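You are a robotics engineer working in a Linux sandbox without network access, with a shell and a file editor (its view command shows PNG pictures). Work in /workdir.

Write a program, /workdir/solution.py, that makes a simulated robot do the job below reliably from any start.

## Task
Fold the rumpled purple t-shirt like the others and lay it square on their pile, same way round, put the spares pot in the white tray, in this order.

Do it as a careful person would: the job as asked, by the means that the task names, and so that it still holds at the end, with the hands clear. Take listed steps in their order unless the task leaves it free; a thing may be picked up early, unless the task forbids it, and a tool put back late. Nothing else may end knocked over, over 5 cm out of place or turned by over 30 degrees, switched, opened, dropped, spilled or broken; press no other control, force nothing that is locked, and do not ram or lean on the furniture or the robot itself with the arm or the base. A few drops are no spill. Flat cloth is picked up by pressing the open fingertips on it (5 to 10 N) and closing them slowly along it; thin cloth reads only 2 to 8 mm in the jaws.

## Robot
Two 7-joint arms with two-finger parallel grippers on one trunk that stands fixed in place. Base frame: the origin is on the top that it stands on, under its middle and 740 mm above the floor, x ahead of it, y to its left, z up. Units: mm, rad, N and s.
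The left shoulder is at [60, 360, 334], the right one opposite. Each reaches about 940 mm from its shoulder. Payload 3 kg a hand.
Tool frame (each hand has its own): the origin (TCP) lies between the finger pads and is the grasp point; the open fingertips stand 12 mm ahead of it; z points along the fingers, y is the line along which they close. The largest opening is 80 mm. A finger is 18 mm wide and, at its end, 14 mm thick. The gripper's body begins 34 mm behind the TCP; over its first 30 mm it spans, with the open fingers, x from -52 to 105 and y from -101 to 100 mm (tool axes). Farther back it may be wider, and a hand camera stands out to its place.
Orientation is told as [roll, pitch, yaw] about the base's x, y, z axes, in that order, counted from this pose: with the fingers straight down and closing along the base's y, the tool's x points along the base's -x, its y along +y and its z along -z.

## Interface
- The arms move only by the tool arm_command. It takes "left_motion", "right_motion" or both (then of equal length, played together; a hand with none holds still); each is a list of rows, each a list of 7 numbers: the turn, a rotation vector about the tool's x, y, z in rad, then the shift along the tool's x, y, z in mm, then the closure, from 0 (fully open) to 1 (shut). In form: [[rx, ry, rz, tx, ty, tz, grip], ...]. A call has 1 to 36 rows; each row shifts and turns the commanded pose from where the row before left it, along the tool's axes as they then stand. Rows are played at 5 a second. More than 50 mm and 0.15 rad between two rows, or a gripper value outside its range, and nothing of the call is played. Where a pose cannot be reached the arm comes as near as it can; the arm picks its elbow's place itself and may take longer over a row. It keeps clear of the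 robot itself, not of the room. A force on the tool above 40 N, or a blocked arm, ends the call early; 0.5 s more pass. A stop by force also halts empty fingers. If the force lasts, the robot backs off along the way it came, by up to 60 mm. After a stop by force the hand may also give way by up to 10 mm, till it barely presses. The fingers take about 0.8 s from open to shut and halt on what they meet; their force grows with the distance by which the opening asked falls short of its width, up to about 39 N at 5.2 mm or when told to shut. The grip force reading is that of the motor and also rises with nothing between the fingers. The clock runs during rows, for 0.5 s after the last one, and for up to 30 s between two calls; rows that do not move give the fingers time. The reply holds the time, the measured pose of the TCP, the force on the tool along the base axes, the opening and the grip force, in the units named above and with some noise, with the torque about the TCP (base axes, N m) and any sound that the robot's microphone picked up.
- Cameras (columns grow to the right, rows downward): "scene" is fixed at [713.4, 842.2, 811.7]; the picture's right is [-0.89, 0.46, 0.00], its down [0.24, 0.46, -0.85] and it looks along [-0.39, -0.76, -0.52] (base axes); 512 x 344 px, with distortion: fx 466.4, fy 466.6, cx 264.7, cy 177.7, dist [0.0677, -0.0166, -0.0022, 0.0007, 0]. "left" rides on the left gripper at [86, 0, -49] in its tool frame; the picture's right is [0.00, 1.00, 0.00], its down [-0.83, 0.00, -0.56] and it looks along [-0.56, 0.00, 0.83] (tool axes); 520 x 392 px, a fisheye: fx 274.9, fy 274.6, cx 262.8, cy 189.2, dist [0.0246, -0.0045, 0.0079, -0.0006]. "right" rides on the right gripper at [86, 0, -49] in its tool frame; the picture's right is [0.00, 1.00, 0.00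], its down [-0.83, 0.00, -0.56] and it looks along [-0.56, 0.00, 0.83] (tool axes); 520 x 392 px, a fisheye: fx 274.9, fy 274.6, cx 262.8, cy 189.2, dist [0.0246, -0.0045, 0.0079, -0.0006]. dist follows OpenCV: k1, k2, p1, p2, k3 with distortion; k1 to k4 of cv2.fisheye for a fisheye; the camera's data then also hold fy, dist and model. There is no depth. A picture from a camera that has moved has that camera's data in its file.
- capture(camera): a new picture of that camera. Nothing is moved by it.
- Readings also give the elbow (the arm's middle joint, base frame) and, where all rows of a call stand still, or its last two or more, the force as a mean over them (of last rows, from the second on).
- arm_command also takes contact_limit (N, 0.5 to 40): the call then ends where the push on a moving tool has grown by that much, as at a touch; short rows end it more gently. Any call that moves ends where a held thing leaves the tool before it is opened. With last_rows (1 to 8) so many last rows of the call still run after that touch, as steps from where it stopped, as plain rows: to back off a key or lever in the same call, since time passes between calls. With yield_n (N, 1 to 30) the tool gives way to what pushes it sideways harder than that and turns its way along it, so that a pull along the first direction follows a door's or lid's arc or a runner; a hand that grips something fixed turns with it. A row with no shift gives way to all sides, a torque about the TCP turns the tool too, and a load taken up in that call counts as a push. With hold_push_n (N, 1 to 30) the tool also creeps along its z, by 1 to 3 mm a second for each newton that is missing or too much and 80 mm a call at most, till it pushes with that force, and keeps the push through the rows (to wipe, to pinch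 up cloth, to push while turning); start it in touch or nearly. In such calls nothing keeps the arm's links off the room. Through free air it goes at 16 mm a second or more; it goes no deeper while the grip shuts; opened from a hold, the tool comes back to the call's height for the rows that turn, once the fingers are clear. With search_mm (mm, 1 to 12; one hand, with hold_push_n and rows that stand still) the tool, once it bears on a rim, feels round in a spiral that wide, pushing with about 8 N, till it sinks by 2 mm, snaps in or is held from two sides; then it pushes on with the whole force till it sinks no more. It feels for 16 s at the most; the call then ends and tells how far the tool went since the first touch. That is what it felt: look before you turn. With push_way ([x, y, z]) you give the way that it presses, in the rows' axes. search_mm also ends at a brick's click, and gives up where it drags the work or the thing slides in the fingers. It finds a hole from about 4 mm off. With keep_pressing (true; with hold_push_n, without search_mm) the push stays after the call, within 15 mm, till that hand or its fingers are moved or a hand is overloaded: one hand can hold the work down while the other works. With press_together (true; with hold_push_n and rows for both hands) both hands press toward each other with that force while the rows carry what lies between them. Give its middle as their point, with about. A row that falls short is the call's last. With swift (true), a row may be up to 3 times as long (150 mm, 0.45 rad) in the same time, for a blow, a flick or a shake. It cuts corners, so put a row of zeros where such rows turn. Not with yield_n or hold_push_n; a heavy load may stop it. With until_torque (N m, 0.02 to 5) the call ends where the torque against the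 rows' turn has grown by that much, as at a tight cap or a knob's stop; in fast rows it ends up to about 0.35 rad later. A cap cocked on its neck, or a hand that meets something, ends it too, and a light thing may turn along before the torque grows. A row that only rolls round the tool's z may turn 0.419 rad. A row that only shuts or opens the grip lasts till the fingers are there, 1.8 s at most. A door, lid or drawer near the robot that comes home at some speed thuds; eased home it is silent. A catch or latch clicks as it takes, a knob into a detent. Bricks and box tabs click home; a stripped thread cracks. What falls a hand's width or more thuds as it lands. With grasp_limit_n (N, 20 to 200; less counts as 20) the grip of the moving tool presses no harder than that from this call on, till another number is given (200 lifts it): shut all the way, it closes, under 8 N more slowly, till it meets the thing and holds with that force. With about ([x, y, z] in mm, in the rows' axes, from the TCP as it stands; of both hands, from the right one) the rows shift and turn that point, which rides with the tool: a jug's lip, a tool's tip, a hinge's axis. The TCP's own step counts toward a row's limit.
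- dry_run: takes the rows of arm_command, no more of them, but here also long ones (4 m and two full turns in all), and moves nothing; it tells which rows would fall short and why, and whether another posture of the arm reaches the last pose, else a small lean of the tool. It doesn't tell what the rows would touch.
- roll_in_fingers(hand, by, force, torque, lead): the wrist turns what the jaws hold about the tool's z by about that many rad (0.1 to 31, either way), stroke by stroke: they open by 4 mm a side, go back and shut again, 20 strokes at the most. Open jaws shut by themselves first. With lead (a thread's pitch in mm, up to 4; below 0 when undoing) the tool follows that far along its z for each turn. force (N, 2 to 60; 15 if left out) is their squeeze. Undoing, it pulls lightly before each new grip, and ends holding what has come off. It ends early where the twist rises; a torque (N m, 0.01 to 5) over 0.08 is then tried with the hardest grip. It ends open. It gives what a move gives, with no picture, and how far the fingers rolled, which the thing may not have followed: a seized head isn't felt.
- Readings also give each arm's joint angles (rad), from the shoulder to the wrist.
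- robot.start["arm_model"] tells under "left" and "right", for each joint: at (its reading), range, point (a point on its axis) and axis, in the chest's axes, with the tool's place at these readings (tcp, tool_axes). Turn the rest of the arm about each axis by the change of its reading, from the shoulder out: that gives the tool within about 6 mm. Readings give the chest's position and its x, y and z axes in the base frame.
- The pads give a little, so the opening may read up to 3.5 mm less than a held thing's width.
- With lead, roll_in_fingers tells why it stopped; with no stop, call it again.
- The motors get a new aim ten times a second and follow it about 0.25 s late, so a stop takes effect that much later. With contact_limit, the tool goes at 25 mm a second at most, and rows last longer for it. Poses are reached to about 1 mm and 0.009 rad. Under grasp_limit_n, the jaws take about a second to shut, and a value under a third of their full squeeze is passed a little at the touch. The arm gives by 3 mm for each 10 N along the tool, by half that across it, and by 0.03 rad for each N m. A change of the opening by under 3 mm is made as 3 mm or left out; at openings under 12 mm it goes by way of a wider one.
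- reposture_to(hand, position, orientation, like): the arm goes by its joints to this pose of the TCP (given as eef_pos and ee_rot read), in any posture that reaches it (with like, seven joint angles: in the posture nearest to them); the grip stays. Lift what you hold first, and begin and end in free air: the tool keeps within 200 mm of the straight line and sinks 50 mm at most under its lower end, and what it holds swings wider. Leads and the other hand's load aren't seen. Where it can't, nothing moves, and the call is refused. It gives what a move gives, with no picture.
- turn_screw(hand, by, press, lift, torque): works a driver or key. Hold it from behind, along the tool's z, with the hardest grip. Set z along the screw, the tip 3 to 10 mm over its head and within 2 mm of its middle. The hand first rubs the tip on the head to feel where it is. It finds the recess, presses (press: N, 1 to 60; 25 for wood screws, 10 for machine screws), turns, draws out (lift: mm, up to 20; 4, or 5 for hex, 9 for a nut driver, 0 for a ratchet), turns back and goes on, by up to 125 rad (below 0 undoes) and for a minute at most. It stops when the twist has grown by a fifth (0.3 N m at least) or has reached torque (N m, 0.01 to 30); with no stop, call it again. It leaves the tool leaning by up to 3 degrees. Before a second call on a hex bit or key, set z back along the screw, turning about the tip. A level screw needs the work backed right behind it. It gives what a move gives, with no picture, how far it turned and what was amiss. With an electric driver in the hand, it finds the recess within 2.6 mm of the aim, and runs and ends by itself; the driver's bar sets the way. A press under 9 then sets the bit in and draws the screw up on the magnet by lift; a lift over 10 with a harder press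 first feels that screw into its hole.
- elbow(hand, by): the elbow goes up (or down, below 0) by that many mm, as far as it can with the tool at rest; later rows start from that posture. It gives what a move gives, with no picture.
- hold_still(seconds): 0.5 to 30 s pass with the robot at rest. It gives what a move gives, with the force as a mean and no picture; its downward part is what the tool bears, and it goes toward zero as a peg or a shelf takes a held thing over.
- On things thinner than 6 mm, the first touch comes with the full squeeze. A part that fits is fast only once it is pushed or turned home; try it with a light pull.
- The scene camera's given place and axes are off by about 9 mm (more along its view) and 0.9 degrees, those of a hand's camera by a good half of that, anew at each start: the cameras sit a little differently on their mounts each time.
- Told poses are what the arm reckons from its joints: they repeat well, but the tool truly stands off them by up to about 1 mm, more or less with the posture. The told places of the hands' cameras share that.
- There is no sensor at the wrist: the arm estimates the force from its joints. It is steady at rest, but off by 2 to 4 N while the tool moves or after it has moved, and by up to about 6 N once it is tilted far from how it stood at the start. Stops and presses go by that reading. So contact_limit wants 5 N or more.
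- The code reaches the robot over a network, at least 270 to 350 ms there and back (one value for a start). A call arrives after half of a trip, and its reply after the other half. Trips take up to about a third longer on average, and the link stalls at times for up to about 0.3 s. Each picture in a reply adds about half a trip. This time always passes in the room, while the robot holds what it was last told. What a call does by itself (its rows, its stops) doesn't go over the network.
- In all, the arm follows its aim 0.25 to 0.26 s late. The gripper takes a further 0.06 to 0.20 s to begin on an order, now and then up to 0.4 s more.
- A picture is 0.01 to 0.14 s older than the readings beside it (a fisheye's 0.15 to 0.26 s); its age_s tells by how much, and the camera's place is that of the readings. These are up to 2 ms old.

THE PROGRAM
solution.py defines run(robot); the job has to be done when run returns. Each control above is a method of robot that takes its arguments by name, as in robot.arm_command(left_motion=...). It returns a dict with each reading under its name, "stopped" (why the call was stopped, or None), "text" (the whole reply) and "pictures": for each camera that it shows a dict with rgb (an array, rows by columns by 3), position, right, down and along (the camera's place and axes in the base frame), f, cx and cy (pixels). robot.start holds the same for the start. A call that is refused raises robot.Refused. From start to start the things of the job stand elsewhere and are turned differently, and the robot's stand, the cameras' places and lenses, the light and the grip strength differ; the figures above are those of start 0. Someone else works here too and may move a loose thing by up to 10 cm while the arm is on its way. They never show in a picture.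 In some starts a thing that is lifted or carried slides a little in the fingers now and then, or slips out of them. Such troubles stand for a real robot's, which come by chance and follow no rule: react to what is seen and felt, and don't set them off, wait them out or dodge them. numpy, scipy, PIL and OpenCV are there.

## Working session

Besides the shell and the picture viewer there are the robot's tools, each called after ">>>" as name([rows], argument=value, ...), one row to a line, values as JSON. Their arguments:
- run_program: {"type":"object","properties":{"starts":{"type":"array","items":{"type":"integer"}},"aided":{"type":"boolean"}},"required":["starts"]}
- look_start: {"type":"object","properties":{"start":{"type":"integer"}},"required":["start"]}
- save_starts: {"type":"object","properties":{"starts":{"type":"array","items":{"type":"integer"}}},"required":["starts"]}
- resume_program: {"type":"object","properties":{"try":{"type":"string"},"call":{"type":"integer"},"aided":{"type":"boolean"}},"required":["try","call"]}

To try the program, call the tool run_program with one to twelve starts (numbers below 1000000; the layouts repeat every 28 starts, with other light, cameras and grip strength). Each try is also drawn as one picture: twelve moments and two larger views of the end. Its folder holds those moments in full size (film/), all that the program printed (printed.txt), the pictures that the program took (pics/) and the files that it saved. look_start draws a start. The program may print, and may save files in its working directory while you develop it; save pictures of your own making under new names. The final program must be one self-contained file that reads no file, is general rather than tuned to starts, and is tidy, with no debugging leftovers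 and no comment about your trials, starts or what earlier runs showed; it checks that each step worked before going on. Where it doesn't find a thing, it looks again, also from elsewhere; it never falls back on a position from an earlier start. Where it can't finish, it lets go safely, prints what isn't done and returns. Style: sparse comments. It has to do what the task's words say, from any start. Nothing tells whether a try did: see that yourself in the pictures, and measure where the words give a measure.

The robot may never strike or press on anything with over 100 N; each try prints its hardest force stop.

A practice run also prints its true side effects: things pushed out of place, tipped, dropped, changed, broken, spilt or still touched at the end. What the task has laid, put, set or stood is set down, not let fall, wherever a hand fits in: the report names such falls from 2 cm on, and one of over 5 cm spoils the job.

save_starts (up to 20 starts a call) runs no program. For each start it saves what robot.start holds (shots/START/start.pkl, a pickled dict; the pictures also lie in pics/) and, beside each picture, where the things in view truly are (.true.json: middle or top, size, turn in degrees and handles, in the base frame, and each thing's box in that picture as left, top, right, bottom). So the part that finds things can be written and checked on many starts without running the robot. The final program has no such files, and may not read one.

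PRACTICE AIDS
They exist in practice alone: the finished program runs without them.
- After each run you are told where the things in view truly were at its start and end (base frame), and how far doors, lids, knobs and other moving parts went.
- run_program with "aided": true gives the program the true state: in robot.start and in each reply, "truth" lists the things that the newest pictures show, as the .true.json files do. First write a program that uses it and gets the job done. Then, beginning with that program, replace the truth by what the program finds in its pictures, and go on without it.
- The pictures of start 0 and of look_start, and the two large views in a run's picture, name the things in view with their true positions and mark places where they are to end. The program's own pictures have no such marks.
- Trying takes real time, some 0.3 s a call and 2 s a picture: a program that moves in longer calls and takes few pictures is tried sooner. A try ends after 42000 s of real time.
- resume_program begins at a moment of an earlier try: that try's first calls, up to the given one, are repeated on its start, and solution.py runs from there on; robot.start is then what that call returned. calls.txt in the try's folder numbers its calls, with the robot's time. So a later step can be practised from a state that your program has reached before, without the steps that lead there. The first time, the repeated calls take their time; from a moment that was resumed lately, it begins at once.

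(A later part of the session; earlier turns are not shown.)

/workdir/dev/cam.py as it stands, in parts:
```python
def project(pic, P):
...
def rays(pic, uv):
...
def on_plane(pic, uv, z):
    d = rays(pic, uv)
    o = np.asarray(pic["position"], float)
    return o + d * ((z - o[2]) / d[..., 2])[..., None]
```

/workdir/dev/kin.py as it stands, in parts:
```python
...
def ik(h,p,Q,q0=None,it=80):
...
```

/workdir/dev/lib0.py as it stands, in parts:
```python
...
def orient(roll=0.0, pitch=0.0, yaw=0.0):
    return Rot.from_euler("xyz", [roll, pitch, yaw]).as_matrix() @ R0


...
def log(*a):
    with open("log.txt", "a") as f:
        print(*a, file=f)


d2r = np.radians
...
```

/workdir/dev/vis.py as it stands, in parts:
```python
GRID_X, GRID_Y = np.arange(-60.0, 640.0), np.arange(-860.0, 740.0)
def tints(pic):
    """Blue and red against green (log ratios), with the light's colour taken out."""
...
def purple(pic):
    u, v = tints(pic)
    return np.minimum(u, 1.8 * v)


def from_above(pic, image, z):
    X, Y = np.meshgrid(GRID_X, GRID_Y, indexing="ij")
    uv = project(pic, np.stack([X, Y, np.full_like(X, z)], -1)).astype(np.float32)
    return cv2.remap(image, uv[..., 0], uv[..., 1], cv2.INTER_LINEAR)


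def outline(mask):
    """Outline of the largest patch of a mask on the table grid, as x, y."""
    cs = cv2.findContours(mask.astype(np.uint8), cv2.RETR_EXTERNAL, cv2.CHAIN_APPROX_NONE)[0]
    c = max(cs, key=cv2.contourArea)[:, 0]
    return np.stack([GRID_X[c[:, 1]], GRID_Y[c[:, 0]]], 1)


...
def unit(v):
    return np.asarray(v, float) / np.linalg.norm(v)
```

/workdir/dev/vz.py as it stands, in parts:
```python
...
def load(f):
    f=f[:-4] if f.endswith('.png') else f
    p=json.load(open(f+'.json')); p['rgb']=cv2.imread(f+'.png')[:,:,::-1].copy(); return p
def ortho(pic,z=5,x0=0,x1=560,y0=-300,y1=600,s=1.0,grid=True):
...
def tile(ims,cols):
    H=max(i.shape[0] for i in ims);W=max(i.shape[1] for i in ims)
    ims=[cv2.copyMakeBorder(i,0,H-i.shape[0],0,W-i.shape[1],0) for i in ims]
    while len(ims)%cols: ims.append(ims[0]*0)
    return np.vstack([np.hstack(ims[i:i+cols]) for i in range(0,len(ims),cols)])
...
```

View /tmp/a.png

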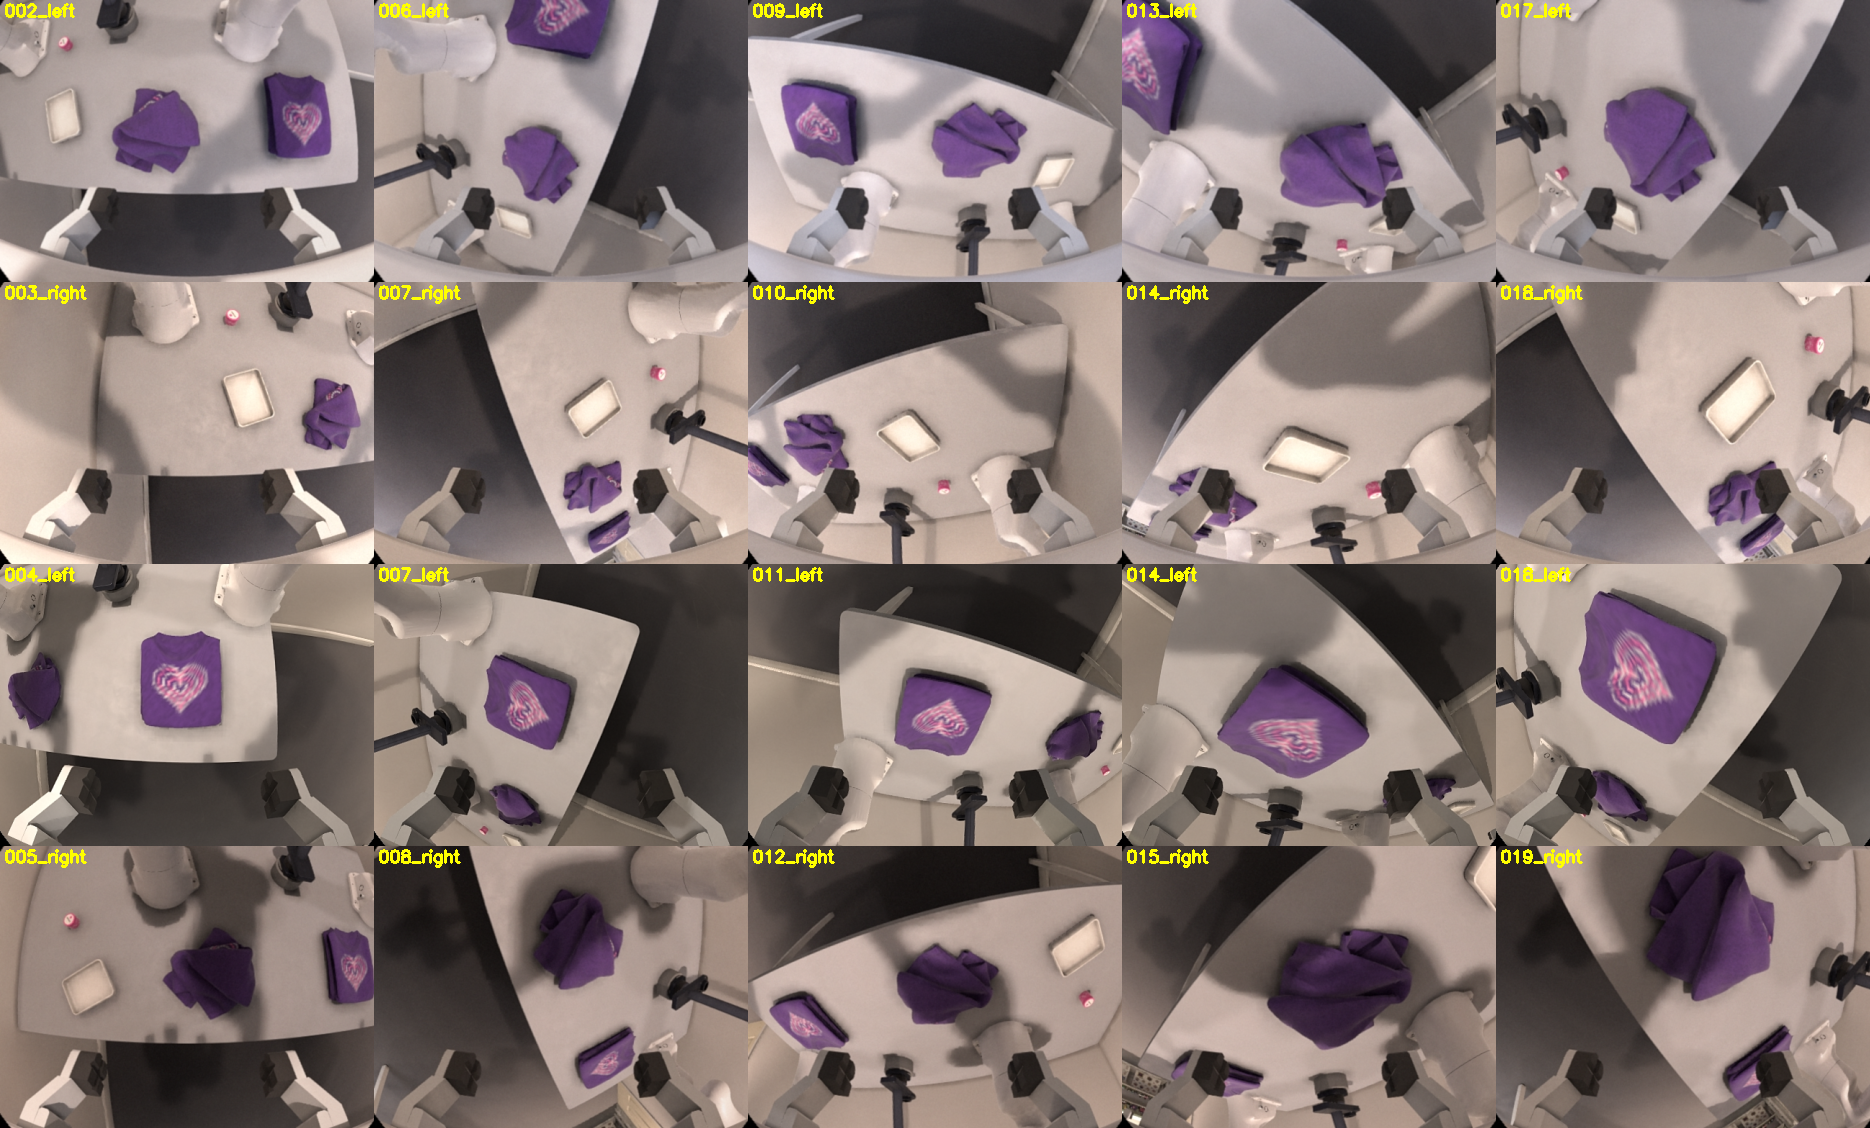

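```bash
cd /workdir; cat > dev/cal.py <<'E'
import sys,glob,json,time; sys.path.insert(0,'/workdir/dev')
from vz import *
from scipy.spatial.transform import Rotation as Rot
from scipy.optimize import least_squares
exec(open('/workdir/dev/vis.py').read())
STARTS=(0,2,4,7,14,16,20,21,22,23,25,27)
def views(s,h): return [load(f) for f in sorted(glob.glob(f'/workdir/runs/021_start{s}/pics/*_{h}.png'))[1:]]
def truth(s): return {t['name']:t for t in json.load(open(f'/workdir/runs/021_start{s}/truth.json')).values()}
def remount(pic,x):
    A=np.array([pic['right'],pic['down'],pic['along']],float)
    B=Rot.from_rotvec(x[3:6]).as_matrix()@A
    return {**pic,'position':np.array(pic['position'])+x[:3]@A,'right':B[0],'down':B[1],'along':B[2]}
def pot_pixel(pic):
    u,v=tints(pic)
    near=cv2.blur((np.minimum(u,1.8*v)>0.24).astype(np.float32)*(u>v),(31,31))
    m=cv2.morphologyEx(((v>0.25)&(v>u+0.12)&(u>0.03)&(near<0.08)).astype(np.uint8),cv2.MORPH_CLOSE,np.ones((5,5)))
    best=None
    for c in cv2.findContours(m,cv2.RETR_EXTERNAL,cv2.CHAIN_APPROX_NONE)[0]:
        M=cv2.moments(cv2.convexHull(c))
        if M['m00']<20: continue
        uv=np.array([M['m10'],M['m01']])/M['m00']
        d=np.linalg.norm(on_plane(pic,uv,17)-pic['position'])
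        size=np.sqrt(M['m00'])*d/pic['f']
        if 28<size<52 and rays(pic,uv)[2]<0: best=uv,size
    return best
def sift_pairs(V):
    sift=cv2.SIFT_create(contrastThreshold=0.01); F=[]
    for p in V:
        gr=cv2.cvtColor(p['rgb'],cv2.COLOR_RGB2GRAY)
        top=from_above(p,gr,25)
        ok=np.ones(gr.shape,np.uint8); ok[245:,:190]=0; ok[245:,330:]=0; ok[345:]=0
        m=cv2.erode(from_above(p,ok,25),np.ones((15,15)))
        k,d=sift.detectAndCompute(top,m)
        P=np.array([[GRID_X[0]+q.pt[1],GRID_Y[0]+q.pt[0],25] for q in k]); F.append((P,project(p,P),d))
    out=[]
    for i in range(len(V)):
        for j in range(i):
            D=np.linalg.norm(F[i][0][:,None]-F[j][0],axis=2)<45
            a,b=F[i][2],F[j][2]; S=np.sqrt(np.maximum(0,(a*a).sum(1)[:,None]+(b*b).sum(1)-2*a@b.T))+1e3*~D
            k=S.argmin(1); n=np.arange(len(k)); good=(S.argmin(0)[k]==n)&(S[n,k]<200)
            out.append((i,j,F[i][1][good],F[j][1][k[good]]))
    return out
def fit_sift(V):
    prs=sift_pairs(V)
    def res(x):
        W=[remount(p,x) for p in V]; r=[x[:3]/5,x[3:]/0.009]
        for i,j,a,b in prs:
            n=np.cross(rays(W[i],a),rays(W[j],b)); r.append(n@(W[i]['position']-W[j]['position'])/np.linalg.norm(n,axis=1)/1.5)
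        return np.concatenate(r)
    x=np.zeros(6)
    for fs in (4,1.5): x=least_squares(res,x,loss='cauchy',f_scale=fs,x_scale=[5]*3+[.009]*3).x
    r=res(x)[6:]
    return x,len(r),int((np.abs(r)<1).sum())
if __name__=='__main__':
  for use in ([0,1,2],[0,1,2,3,4]):
    E0=[];E1=[]
    for s in STARTS:
        c=np.array(truth(s)['spares pot']['centre'],float)
        for h in ('left','right'):
            V=views(s,h); t=time.time(); x,n,k=fit_sift([V[i] for i in use]); t=time.time()-t
            e0=[];e1=[]
            for p in V:
                b=pot_pixel(p)
                if b:
                    for e,q in ((e0,p),(e1,remount(p,x))):
                        d=rays(q,b[0]); w=c-q['position']; e.append(np.linalg.norm(w-d*(d@w)))
            E0+=e0;E1+=e1
            if len(use)==3: print(s,h,n,k,'%.1fs'%t,x[:3].round(1),np.degrees(x[3:]).round(2),np.round(e0,1),np.round(e1,1))
    print(use,np.median(E0),np.median(E1),np.percentile(E0,90),np.percentile(E1,90))
E
python3 dev/cal.py
```

```text
0 left 206 158 1.1s [-2.1  1.8 -0.9] [-0.26  0.4  -0.69] [ 7.8 11.3  8.1  5.8] [3.2 5.4 3.6 5.9]
0 right 104 52 1.6s [ 4.5 11.9 -0.8] [ 0.2   0.77 -0.43] [3.3 6.1 6.6 4.9 6.6] [13.9 10.4  8.  10.4 10.8]
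2 left 159 128 1.2s [-1.   2.4  2.5] [0.45 0.01 0.07] [ 6.3 10.3 10.5] [9.6 4.4 5.9]
2 right 104 61 1.4s [ 36.7  94.8 -69.3] [ -0.44   7.86 -17.99] [10.1 15.  14.8 11.2 11.6] [110.5 158.7 152.7 158.1 169.1]
4 left 241 184 1.5s [7.4 3.5 0.7] [ 0.24  0.64 -0.22] [ 7.2 10.6  7.3  7.6] [3.2 3.5 6.1 1.9]
4 right 93 50 1.4s [ 14.8  32.  -19.1] [-0.08  1.77 -3.7 ] [5.5 3.4 2.2 4.2] [20.8 28.8 43.8 47.6]
7 left 333 249 1.8s [-2.3 -2.3  2.2] [ 0.04 -0.   -0.49] [5.3 4.8] [4.6 4.6]
7 right 211 71 1.7s [  49.9  124.5 -107.7] [ -0.83  15.08 -31.28] [5.4 8.7] [164.2 339.1]
14 left 314 269 0.8s [6.2 4.1 0.7] [-0.09  0.01 -0.01] [11.1  3. ] [5.  4.3]
14 right 72 50 1.2s [ 4.3  0.4 13.5] [ 0.24 -0.37  0.13] [11.   3.1] [6.2 4.2]
16 left 179 142 1.3s [2.1 4.5 6.4] [-0.03 -0.06  0.26] [ 9.1 13.3  7.2  8.9 11.9] [4.7 7.8 5.5 5.8 5.5]
16 right 70 34 1.4s [ 4.  15.3 -4.9] [-0.34  0.28 -0.  ] [ 4.3  9.6 10.4  8.1  5.2] [6.6 5.  2.3 4.9 8.3]
20 left 186 117 1.6s [8.  6.5 3.6] [ 0.29  0.27 -0.07] [ 9.1 13.3  9.9 12.6] [3.6 4.6 1.9 3. ]
20 right 48 32 1.3s [-0.8  7.2  1.5] [-0.02  0.47 -0.03] [5.8 9.7 7.1 7.7] [2.8 4.5 5.7 5.5]
21 left 226 171 1.5s [-0.2 -0.1  5. ] [-0.29 -0.4   0.  ] [5.2 4.  3.5] [6.3 4.5 5. ]
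21 right 58 35 1.3s [-0.8 15.7 -0.5] [-0.42  0.37  0.07] [7.3 3.1 5.4 5.7 5.8] [14.2 11.3  9.8 12.6 12.9]
22 left 177 163 1.2s [-0.2  8.1  0.2] [-0.19  0.19 -0.26] [14.9  8.1  8.8] [14.4  8.2 10.8]
22 right 159 89 1.1s [ 22.1  56.7 -40.7] [-0.38  2.67 -5.55] [5.  6.9] [ 20.  100.8]
23 left 217 146 1.2s [2.5 4.4 1.3] [-0.04 -0.25 -0.67] [6.7 7.7] [7.1 7.7]
23 right 128 43 1.6s [  34.4  204.  -152.9] [ -14.56   52.3  -110.21] [4.5 1.6 5.1 1.5 1.4] [ 54.6 285.  516.2 430.9 357.8]
25 left 163 118 1.2s [ 6.  -1.6  1.6] [ 0.32 -0.35 -0.04] [ 5.  16.8 19.1 12.8] [ 9.3 14.2 11.2 11.5]
25 right 141 56 1.7s [  39.1  187.4 -118.1] [ -10.1    50.83 -104.29] [3.  1.  6.7 5.  0.8] [342.8 505.5 638.9 547.5 503.5]
27 left 266 191 1.2s [ 5.1 -5.2  0.3] [0.28 0.35 0.09] [6.4 9.3 8.5] [7.3 8.3 7.1]
27 right 80 38 1.4s [-0.3  7.1 -5.1] [-0.43  0.35 -0.16] [4.8 8.  4.  6.6] [ 5.2  8.   8.  11.9]
[0, 1, 2] 6.934935873217852 8.044130058670564 12.182848677608582 306.6673561338092
[0, 1, 2, 3, 4] 6.934935873217852 3.780178304628477 12.182848677608582 6.265939499513517
```

```bash
cd /workdir; cat > dev/cal2.py <<'E'
from cal import *
def heart_pixel(pic):
    m=(purple(pic)>0.24).astype(np.uint8)
    u,v=tints(pic); m=((purple(pic)>0.3)&(u>v+0.12)).astype(np.float32)
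    top=from_above(pic,m,40)>0.5
    holes=cv2.morphologyEx((~top).astype(np.uint8),cv2.MORPH_CLOSE,np.ones((11,11)))
    n,lab,st,c=cv2.connectedComponentsWithStats(holes)
    for i in range(1,n):
        if 5000<st[i,4]<11000 and max(st[i,2:4])<140:
            P=np.array([GRID_X[0]+c[i,1],GRID_Y[0]+c[i,0],40]); return project(pic,P),st[i,2:]
def edge_pixels(pic):
    gr=cv2.GaussianBlur(from_above(pic,np.log(pic['rgb'].astype(np.float32).mean(2)+8),0),(0,0),1.5)
    ok=np.ones(pic['rgb'].shape[:2],np.float32); ok[245:,:190]=0; ok[245:,330:]=0; ok[345:]=0
    ok=from_above(pic,ok,0)>0.99
    d=(gr[:-6]-gr[6:])*(ok[:-6]&ok[6:])*(GRID_X[3:-3,None]>380)
    js=np.flatnonzero((np.abs(GRID_Y-pic['position'][1])<350)&(GRID_Y%10==0))
    i=d[:,js].argmax(0); good=d[i,js]>0.35
    P=np.stack([GRID_X[i+3],GRID_Y[js],0*i],1)[good]
    if len(P)<10: return None
    P=P[np.abs(P[:,0]-np.median(P[:,0]))<10]
    if len(P)<10: return None
    return project(pic,P)
def fit(V,use_edge=True):
    obs=[(pot_pixel(p),heart_pixel(p),edge_pixels(p) if p['position'][0]<480 and use_edge else None) for p in V]
    def miss(p,uv,P):
        d=rays(p,uv); w=P-p['position']; return (w-d*(d@w))/(1+np.linalg.norm(w)/400)
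    def res(x):
        r=[x[:3]/4,x[3:6]/0.007,[(x[10]-40)/4]]
        for p,(a,b,e) in zip(V,obs):
            p=remount(p,x)
            if a: r.append(miss(p,a[0],np.r_[x[6:8],17]))
            if b: r.append(miss(p,b[0],x[8:11]))
            if e is not None: r.append((on_plane(p,e,0)[:,0]-x[11])/np.sqrt(len(e)/2))
        return np.concatenate(r)
    x=np.r_[np.zeros(6),150,-200,280,300,40,470.]
    x=least_squares(res,x,x_scale=[5]*3+[.009]*3+[50]*6).x
    x=least_squares(res,x,loss='soft_l1',f_scale=1.5,x_scale=[5]*3+[.009]*3+[50]*6).x
    return x,''.join('pP'[a is not None]+'hH'[b is not None]+'eE'[e is not None]+' ' for a,b,e in obs),np.abs(res(x)).max()
if __name__=='__main__':
  for use in ([0,1,2],[0,1,2,3,4]):
    E0=[];E1=[];H=[]
    for s in STARTS:
        c=np.array(truth(s)['spares pot']['centre'],float)
        for h in ('left','right'):
            V=views(s,h); t=time.time(); x,n,k=fit([V[i] for i in use]); t=time.time()-t
            e0=[];e1=[]
            for p in V:
                b=pot_pixel(p)
                if b:
                    for e,q in ((e0,p),(e1,remount(p,x))):
                        d=rays(q,b[0]); w=c-q['position']; e.append(np.linalg.norm(w-d*(d@w)))
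            E0+=e0;E1+=e1
            if len(use)==3: print(s,h,n,'%.1f %.1fs'%(k,t),x[:3].round(1),np.degrees(x[3:6]).round(2),x[8:].round(1),np.round(e0,1),np.round(e1,1))
    print(use,np.median(E0),np.median(E1),np.percentile(E0,90),np.percentile(E1,90))
E
cd dev; python3 cal2.py
```

```text
0 left PHE phE PHe  0.9 0.8s [-2.1  1.8  0. ] [ 0.05  0.35 -0.26] [293.1 483.6  40.1 473.1] [ 7.8 11.3  8.1  5.8] [5.2 3.9 0.6 0.3]
0 right PhE PHe Phe  0.6 0.7s [-1.4  2.2  1.1] [0.21 0.16 0.04] [295.  486.6  40.  475.3] [3.3 6.1 6.6 4.9 6.6] [3.9 3.3 2.  0.9 2.1]
2 left PHE phE pHe  1.0 0.9s [-0.7  4.1 -0.1] [ 0.27  0.05 -0.03] [294.4 478.9  39.2 471.1] [ 6.3 10.3 10.5] [7.  3.9 4.6]
2 right PhE Phe Phe  1.3 0.7s [5.  3.1 0.1] [ 0.3 -0.5 -0.1] [ -256.2 -2325.7    40.    471.1] [10.1 15.  14.8 11.2 11.6] [4.2 4.  3.4 1.5 2. ]
4 left PHE PHE PHe  1.6 1.0s [3.3 3.6 0.1] [ 0.22  0.21 -0.06] [292.8 183.2  39.1 470.3] [ 7.2 10.6  7.3  7.6] [5.4 4.5 2.6 1.6]
4 right PHE PHe PHe  0.5 0.7s [ 0.  -0.3 -0.2] [ 0.04 -0.13 -0.07] [294.3 186.2  40.  475.7] [5.5 3.4 2.2 4.2] [4.3 3.5 3.  5. ]
7 left pHE PHE PHe  0.5 0.9s [-2.  -0.3  0.1] [-0.07 -0.02 -0.2 ] [294.  183.6  40.4 471.8] [5.3 4.8] [1.4 3.4]
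7 right PHE phe Phe  0.7 0.7s [ 1.8  0.1 -0.2] [ 0.04 -0.26 -0.06] [292.7 177.2  40.  471.6] [5.4 8.7] [6.1 4.5]
14 left pHE PHE PHe  1.1 1.0s [4.5 0.9 0.4] [ 0.1  -0.17  0.15] [292.  182.7  39.5 474.8] [11.1  3. ] [4.  5.4]
14 right PHE pHe PHe  1.0 0.7s [2.4 0.3 0.5] [ 0.17 -0.39 -0.07] [291.8 187.8  39.5 473.9] [11.   3.1] [4.2 3.8]
16 left PHE PhE PHe  1.1 0.9s [ 1.2  3.6 -0. ] [ 0.29 -0.15  0.45] [292.2 483.6  38.7 470.4] [ 9.1 13.3  7.2  8.9 11.9] [1.5 3.1 2.5 3.3 3.3]
16 right PhE Phe Phe  0.9 0.8s [1.1 3.3 0.1] [ 0.35 -0.09  0.  ] [-123.8 4627.3   40.   468.7] [ 4.3  9.6 10.4  8.1  5.2] [4.1 3.9 3.4 1.7 2.1]
20 left PHE PhE Phe  1.1 0.9s [4.2 4.4 0.8] [ 0.45  0.1  -0.06] [290.4 480.7  40.  469.8] [ 9.1 13.3  9.9 12.6] [2.  3.1 2.  4. ]
20 right PhE Phe Phe  0.9 0.6s [-3.5  1.8  0.3] [0.13 0.17 0.02] [ -854.3 -7641.6    40.    471.8] [5.8 9.7 7.1 7.7] [3.4 4.4 2.3 3.2]
21 left PHE phE pHe  0.5 1.1s [ 2.  -0.1  0.1] [-0.05 -0.17 -0.13] [295.1 480.9  39.9 472.7] [5.2 4.  3.5] [3.7 1.4 0.4]
21 right PhE Phe Phe  0.7 0.8s [-2.8 -0.1  0.8] [-0.02  0.29  0.08] [ 626.2 -193.4   40.   474.2] [7.3 3.1 5.4 5.7 5.8] [3.7 2.7 1.7 0.7 0.8]
22 left pHE PHE PHe  1.1 1.1s [-0.9  4.4 -0.1] [0.4  0.11 0.09] [292.5 183.5  39.8 470.7] [14.9  8.1  8.8] [3.8 2.8 4.1]
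22 right PHE pHe PHe  0.6 0.9s [ 2.5  1.7 -0.1] [ 0.05 -0.25  0.06] [292.1 179.5  38.7 467.1] [5.  6.9] [2.8 3.3]
23 left PHE phE pHe  0.8 1.0s [ 2.4  3.1 -0. ] [ 0.22 -0.28  0.  ] [292.8 485.1  39.2 471.9] [6.7 7.7] [1.1 3.9]
23 right PhE Phe Phe  0.5 0.9s [-1.4  1.8 -0.3] [0.18 0.14 0.06] [1942.  5804.8   40.   475.1] [4.5 1.6 5.1 1.5 1.4] [1.7 2.5 1.9 2.2 2.1]
25 left PHE PhE pHe  1.8 1.0s [ 3.9  1.5 -0.1] [ 0.57 -0.57  0.7 ] [295.7 475.4  40.4 470.7] [ 5.  16.8 19.1 12.8] [7.7 6.7 3.8 4.7]
25 right PhE Phe Phe  0.5 0.8s [-2.   0.  -0.2] [ 0.04  0.16 -0.11] [ 1816.  14262.8    40.    469.9] [3.  1.  6.7 5.  0.8] [3.6 3.1 3.3 2.2 3.1]
27 left PHE PhE PHe  1.0 0.9s [ 2.2 -2.   0.3] [0.11 0.06 0.4 ] [293.7 479.3  40.3 469.8] [6.4 9.3 8.5] [6.2 7.3 4.8]
27 right PhE Phe Phe  0.7 0.8s [-2.6 -2.1 -0.7] [-0.16  0.1   0.05] [  3249.1 -13163.4     40.     471.8] [4.8 8.  4.  6.6] [0.6 3.2 1.  3.2]
[0, 1, 2] 6.934935873217852 3.2701004617861242 12.182848677608582 5.074369816421614
[0, 1, 2, 3, 4] 6.934935873217852 3.0290729456514103 12.182848677608582 4.76488194537324
```

```bash
cd /workdir/dev; cat > /tmp/t5.py <<'E'
import sys; sys.path.insert(0,'/workdir/dev')
from cal2 import *
ims=[]
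def ring(im,p,c,r,z,off,col):
    t=np.linspace(0,2*np.pi,40); P=np.stack([c[0]+r*np.cos(t),c[1]+r*np.sin(t),z+0*t],1)
    cv2.polylines(im,[np.int32((project(p,P)-off)*4+2)],False,col,1)
for s,h,ks,c in ((25,'right',(0,1,3,4),(0,0)),(25,'right',(0,1,2,4),(60,-360))):
    V=views(s,h); x=fit(V)[0]
    for k in ks:
        p=remount(V[k],x); uv=project(p,np.array([*c,50.])); off=np.clip(uv-60,0,[400,272]).astype(int)
        im=cv2.resize(p['rgb'][off[1]:off[1]+120,off[0]:off[0]+120,::-1],None,fx=4,fy=4,interpolation=cv2.INTER_CUBIC)
        im=np.uint8(255*(im/255.)**0.7)
        if c[0]==0:
            ring(im,p,c,50,0,off,(0,255,0)); ring(im,p,c,50,50,off,(0,255,255)); ring(im,p,c,50,100,off,(0,0,255)); ring(im,p,c,25,150,off,(255,0,0))
        else:
            ring(im,p,c,80,0,off,(0,255,0)); ring(im,p,c,60,100,off,(0,0,255))
        ims.append(im)
cv2.imwrite('/tmp/a.png',tile(ims,4))
E
python3 /tmp/t5.py
```

```text
(no output)
```

View /tmp/a.png

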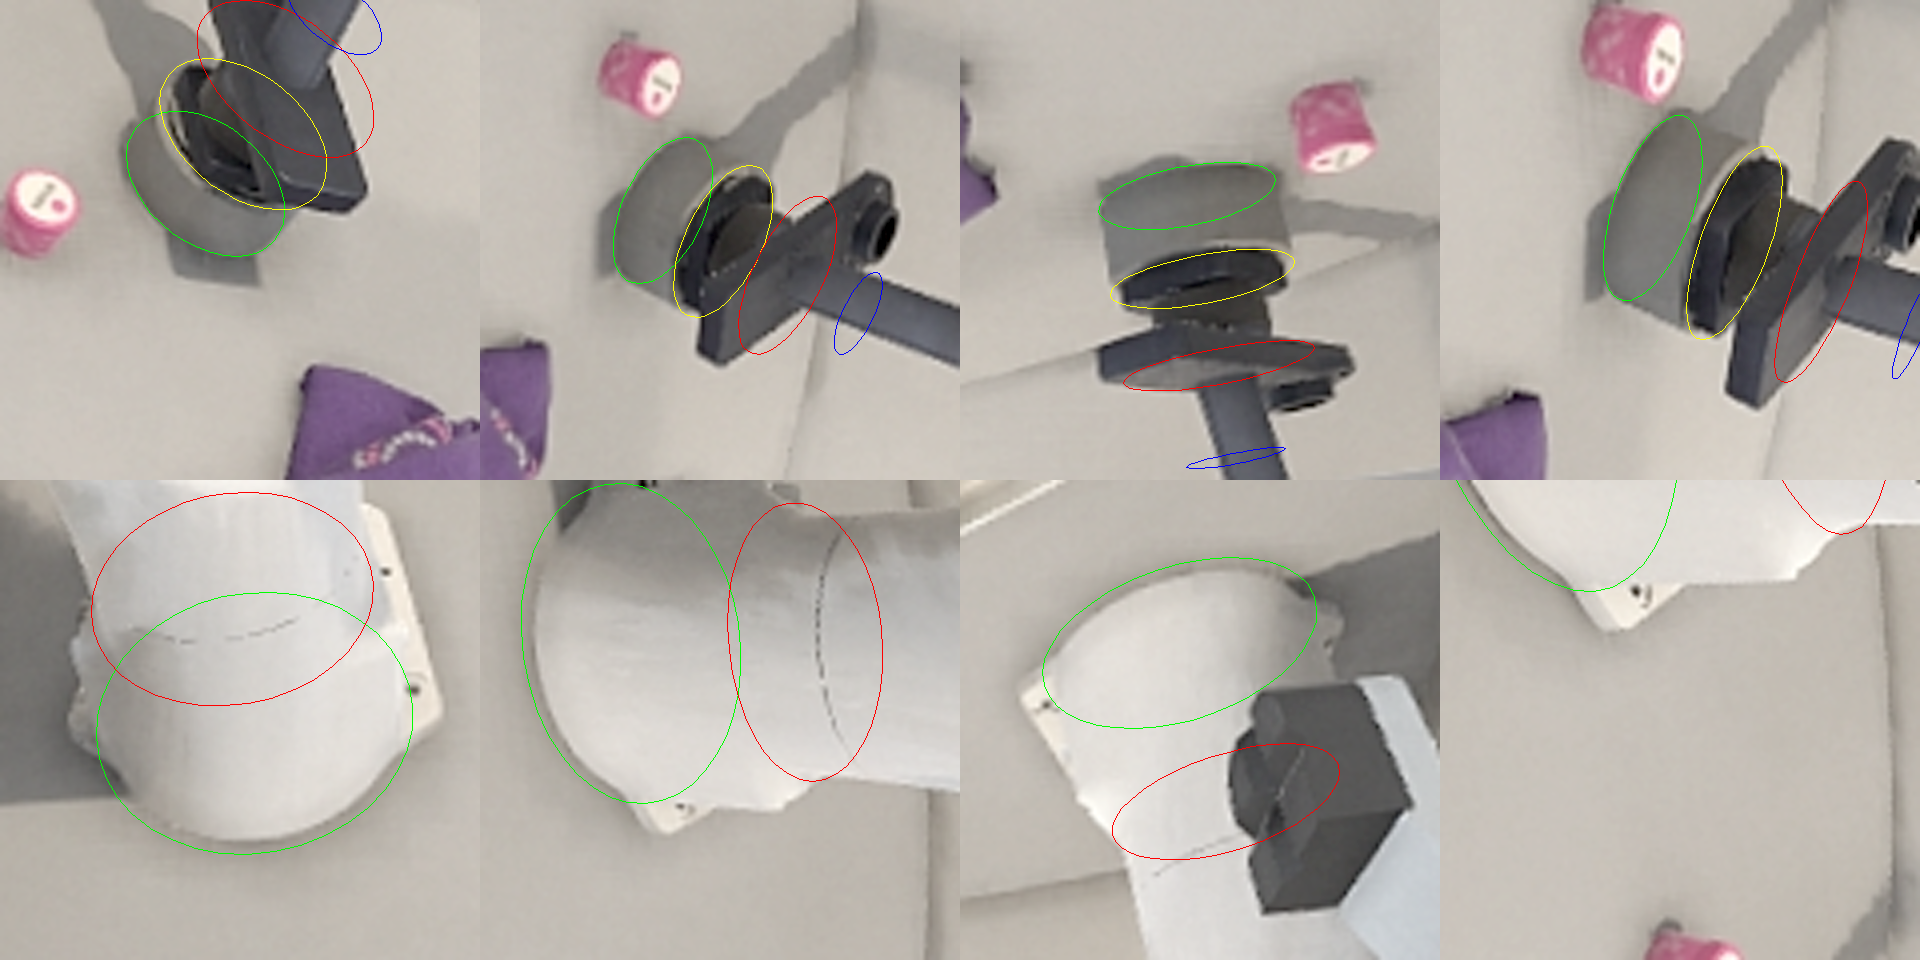

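```bash
cd /workdir/dev; cat > /tmp/t6.py <<'E'
import sys; sys.path.insert(0,'/workdir/dev')
from fake import *
import kin,os,glob
os.chdir('/tmp')
exec(open('/workdir/dev/lib0.py').read()); exec(open('/workdir/dev/vis.py').read())
S=np.array([60,-360,334.])
HAND=np.array([[0,-75,-60,27],[0,-35,-60,27],[0,35,-60,27],[0,75,-60,27],[0,-45,-8,14],[0,45,-8,14],[-36,0,-55,18],[88,0,-50,20],[0,0,-130,46],[0,0,-210,52]],float)
def room(p,Q):
    c=p+HAND[:,:3]@Q.T; r=HAND[:,3]
    post=np.hypot(c[:,0],c[:,1])-r-np.where(c[:,2]<130,62,22)
    base=np.hypot(*(c-S)[:,:2].T)-r-np.where(c[:,2]<45,90,70)
    J=c[-1]; e=S+[0,0,320]+0.3*(J-S)*[1,1,0]-J; e=unit(e-Q[:,2]*(e@Q[:,2]))
    return post.min(),base.min(),np.linalg.norm(J+88*e-S)-212
L={}
for n in range(28):
    T={}
    for f in glob.glob(f'/workdir/shots/{n}/pics/*.true.json'):
        for t in json.load(open(f))['things']: T[t['name']]=t
    L[n]=T['spares pot']['centre'][:2],T.get('order tray',{}).get('top',[178,-149])[:2]
lam=float(sys.argv[1])
for n,(pot,tray) in L.items():
    out=[]
    for xy,z in ((pot,25),(tray,29)):
        p=np.array([*xy,z],float); best=None
        for az in range(-90,91,5):
            Q=orient(0,d2r(lam),d2r(az)); m=room(p,Q); s=min(*m,50)-0.1*abs(az)
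            if best is None or s>best[0]: best=s,az,m,Q
        q1=np.arctan2(*(p-210*best[3][:,2]-S)[1::-1])
        q,e,er=ik('right',p,best[3],[q1,0.2,0,2.7,0,1,q1-d2r(best[1])])
        out.append('%s az %d %s q %s e%.0f'%(xy,best[1],np.round(best[2]).astype(int),q[:5].round(1),e))
    print(n,' | '.join(out))
E
python3 /tmp/t6.py 38
```

```text
0 [40.0, -150.0] az 10 [ 5 49  4] q [1.1 0.2 0.3 3.  1.2] e0 | [315.0, -341.0] az 0 [352 127 115] q [0.  0.3 0.  2.7 0. ] e0
1 [131.0, -145.0] az 15 [71 90 53] q [0.8 0.2 0.2 2.9 0.7] e0 | [295.0, -222.0] az 0 [257 150 119] q [0.3 0.3 0.1 2.7 0.3] e0
2 [52.0, -177.0] az 65 [23 60 39] q [1.4 0.2 0.1 2.9 0.3] e0 | [277.0, -146.0] az 0 [198 175 136] q [0.5 0.3 0.1 2.6 0.4] e0
3 [64.0, -194.0] az 80 [31 38 30] q [1.5 0.2 0.  2.9 0.1] e0 | [256.0, -355.0] az 0 [316  68  58] q [0.  0.2 0.  2.9 0. ] e0
4 [251.0, -412.0] az 0 [354  71  58] q [-0.1  0.2 -0.1  2.9 -0.2] e0 | [132.0, -645.0] az 0 [506 140  84] q [-0.8  0.3 -0.3  2.7 -0.9] e0
5 [168.0, -218.0] az 50 [106  50  42] q [0.9 0.2 0.  2.9 0. ] e0 | [343.0, -257.0] az 0 [316 175 154] q [0.2 0.4 0.1 2.6 0.2] e0
6 [201.0, -173.0] az 0 [155 100  64] q [0.5 0.3 0.2 2.8 0.6] e0 | [340.0, -311.0] az 0 [351 156 141] q [0.1 0.3 0.  2.6 0.1] e0
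7 [137.0, -615.0] az 0 [478 116  66] q [-0.8  0.3 -0.3  2.8 -0.9] e0 | [338.0, -449.0] az 0 [441 165 146] q [-0.2  0.3 -0.   2.6 -0.2] e0
8 [166.0, -131.0] az 0 [101 111  65] q [0.7 0.3 0.2 2.8 0.8] e0 | [312.0, -290.0] az 0 [317 135 118] q [0.2 0.3 0.  2.7 0.2] e0
9 [95.0, -211.0] az 70 [66 25 19] q [1.3 0.2 0.  3.  0.1] e0 | [231.0, -282.0] az 20 [223  60  50] q [0.4 0.2 0.  2.9 0. ] e0
10 [104.0, -170.0] az 35 [37 69 40] q [1.  0.2 0.2 2.9 0.5] e0 | [342.0, -178.0] az 0 [270 214 178] q [0.4 0.4 0.1 2.5 0.3] e0
11 [147.0, -187.0] az 40 [76 69 51] q [0.9 0.2 0.1 2.9 0.3] e0 | [281.0, -292.0] az 0 [296 105  88] q [0.2 0.3 0.1 2.8 0.2] e0
12 [48.0, -167.0] az 65 [13 71 48] q [1.4 0.2 0.1 2.9 0.3] e0 | [300.0, -258.0] az 0 [285 136 113] q [0.2 0.3 0.1 2.7 0.2] e0
13 [120.0, -233.0] az 60 [90 12  7] q [ 1.5  0.2 -0.4  3.   0.2] e0 | [307.0, -194.0] az 0 [249 175 140] q [0.4 0.3 0.1 2.6 0.3] e0
14 [153.0, -620.0] az 0 [488 129  78] q [-0.7  0.3 -0.3  2.8 -0.8] e0 | [336.0, -552.0] az 0 [516 213 176] q [-0.4  0.4 -0.1  2.5 -0.3] e0
15 [168.0, -202.0] az 35 [107  66  50] q [0.8 0.2 0.1 2.9 0.2] e0 | [316.0, -244.0] az 0 [287 156 132] q [0.3 0.3 0.1 2.6 0.2] e0
16 [86.0, -82.0] az 5 [ 16 121  68] q [0.9 0.3 0.3 2.8 1. ] e0 | [394.0, -273.0] az 0 [366 218 199] q [0.2 0.4 0.  2.4 0.1] e0
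17 [139.0, -145.0] az 10 [86 90 51] q [0.8 0.2 0.2 2.9 0.7] e0 | [302.0, -216.0] az 0 [259 159 128] q [0.3 0.3 0.1 2.6 0.3] e0
18 [118.0, -141.0] az 20 [51 91 55] q [0.9 0.2 0.2 2.9 0.6] e0 | [335.0, -316.0] az 0 [351 150 136] q [0.1 0.3 0.  2.6 0.1] e0
19 [112.0, -581.0] az -20 [462  90  53] q [-0.9  0.2 -0.2  2.9 -0.7] e0 | [286.0, -548.0] az 0 [484 168 131] q [-0.4  0.3 -0.1  2.6 -0.4] e0
20 [288.0, -369.0] az 0 [349 100  90] q [-0.   0.3 -0.   2.8 -0. ] e0 | [178.0, -149.0] az 0 [122 103  60] q [0.6 0.2 0.2 2.8 0.7] e0
21 [104.0, -213.0] az 70 [70 25 19] q [1.2 0.2 0.  3.  0. ] e0 | [321.0, -135.0] az 0 [231 217 178] q [0.5 0.4 0.1 2.5 0.4] e0
22 [54.0, -631.0] az -5 [479 106  51] q [-1.   0.3 -0.3  2.8 -1.1] e0 | [228.0, -585.0] az 0 [486 146 104] q [-0.6  0.3 -0.2  2.7 -0.6] e0
23 [146.0, -230.0] az 50 [101  28  21] q [0.9 0.2 0.  3.  0.1] e0 | [189.0, -124.0] az 0 [113 129  83] q [0.6 0.3 0.2 2.8 0.7] e0
24 [211.0, -659.0] az 0 [545 194 141] q [-0.7  0.4 -0.2  2.6 -0.7] e0 | [289.0, -513.0] az 0 [457 154 119] q [-0.3  0.3 -0.1  2.7 -0.3] e0
25 [48.0, -115.0] az -5 [12 71 15] q [1.  0.2 0.3 2.9 1.4] e0 | [289.0, -287.0] az 0 [299 114  96] q [0.2 0.3 0.1 2.7 0.2] e0
26 [143.0, -218.0] az 55 [88 36 29] q [1.  0.2 0.  3.  0.1] e0 | [268.0, -215.0] az 0 [232 131  98] q [0.4 0.3 0.1 2.7 0.4] e0
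27 [245.0, -368.0] az 0 [318  57  49] q [-0.   0.2 -0.   2.9 -0. ] e0 | [205.0, -147.0] az 0 [140 121  80] q [0.6 0.3 0.2 2.8 0.6] e0
```

```bash
cd /workdir/dev; cat > /tmp/t7.py <<'E'
import sys; sys.path.insert(0,'/workdir/dev')
from cal2 import *
ims=[]
for f,z in (('013_start3/pics/027_left',8),('018_start3/pics/040_left',10)):
    f=glob.glob('/workdir/runs/'+f+'.png') or glob.glob('/workdir/runs/018_start3/pics/028_left.png')
    im=ortho(load(f[0]),z,200,520,-90,420,1.6); ims.append(np.uint8(255*(im/255.)**0.7))
im=ortho(load('/workdir/runs/018_start3/pics/054_left.png'),20,200,520,-90,420,1.6); ims.append(np.uint8(255*(im/255.)**0.7))
for s in (4,7,14,22):
    V=views(s,'left'); x=fit(V[:3])[0]; p=remount(V[0],x)
    o=outline((from_above(p,purple(p),33)>0.24)&(GRID_Y>60))
    print(s,np.round(p['position']),cv2.minAreaRect(o.astype(np.float32)))
im=ortho(p,33,120,440,-70,440,1.6); ims.append(np.uint8(255*(im/255.)**0.7))
cv2.imwrite('/tmp/a.png',tile(ims,2))
E
python3 /tmp/t7.py
```

```text
4 [375. 205. 470.] ((278.276611328125, 183.88999938964844), (217.72064208984375, 179.59454345703125), 1.7714698314666748)
7 [369. 199. 470.] ((278.8627624511719, 185.10400390625), (218.96746826171875, 180.480712890625), 1.7714698314666748)
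14 [371. 204. 470.] ((276.806396484375, 184.58253479003906), (224.78512573242188, 185.27279663085938), 1.6846843957901)
22 [375. 199. 469.] ((277.75042724609375, 184.60960388183594), (216.98707580566406, 179.3299560546875), 1.569354772567749)
```

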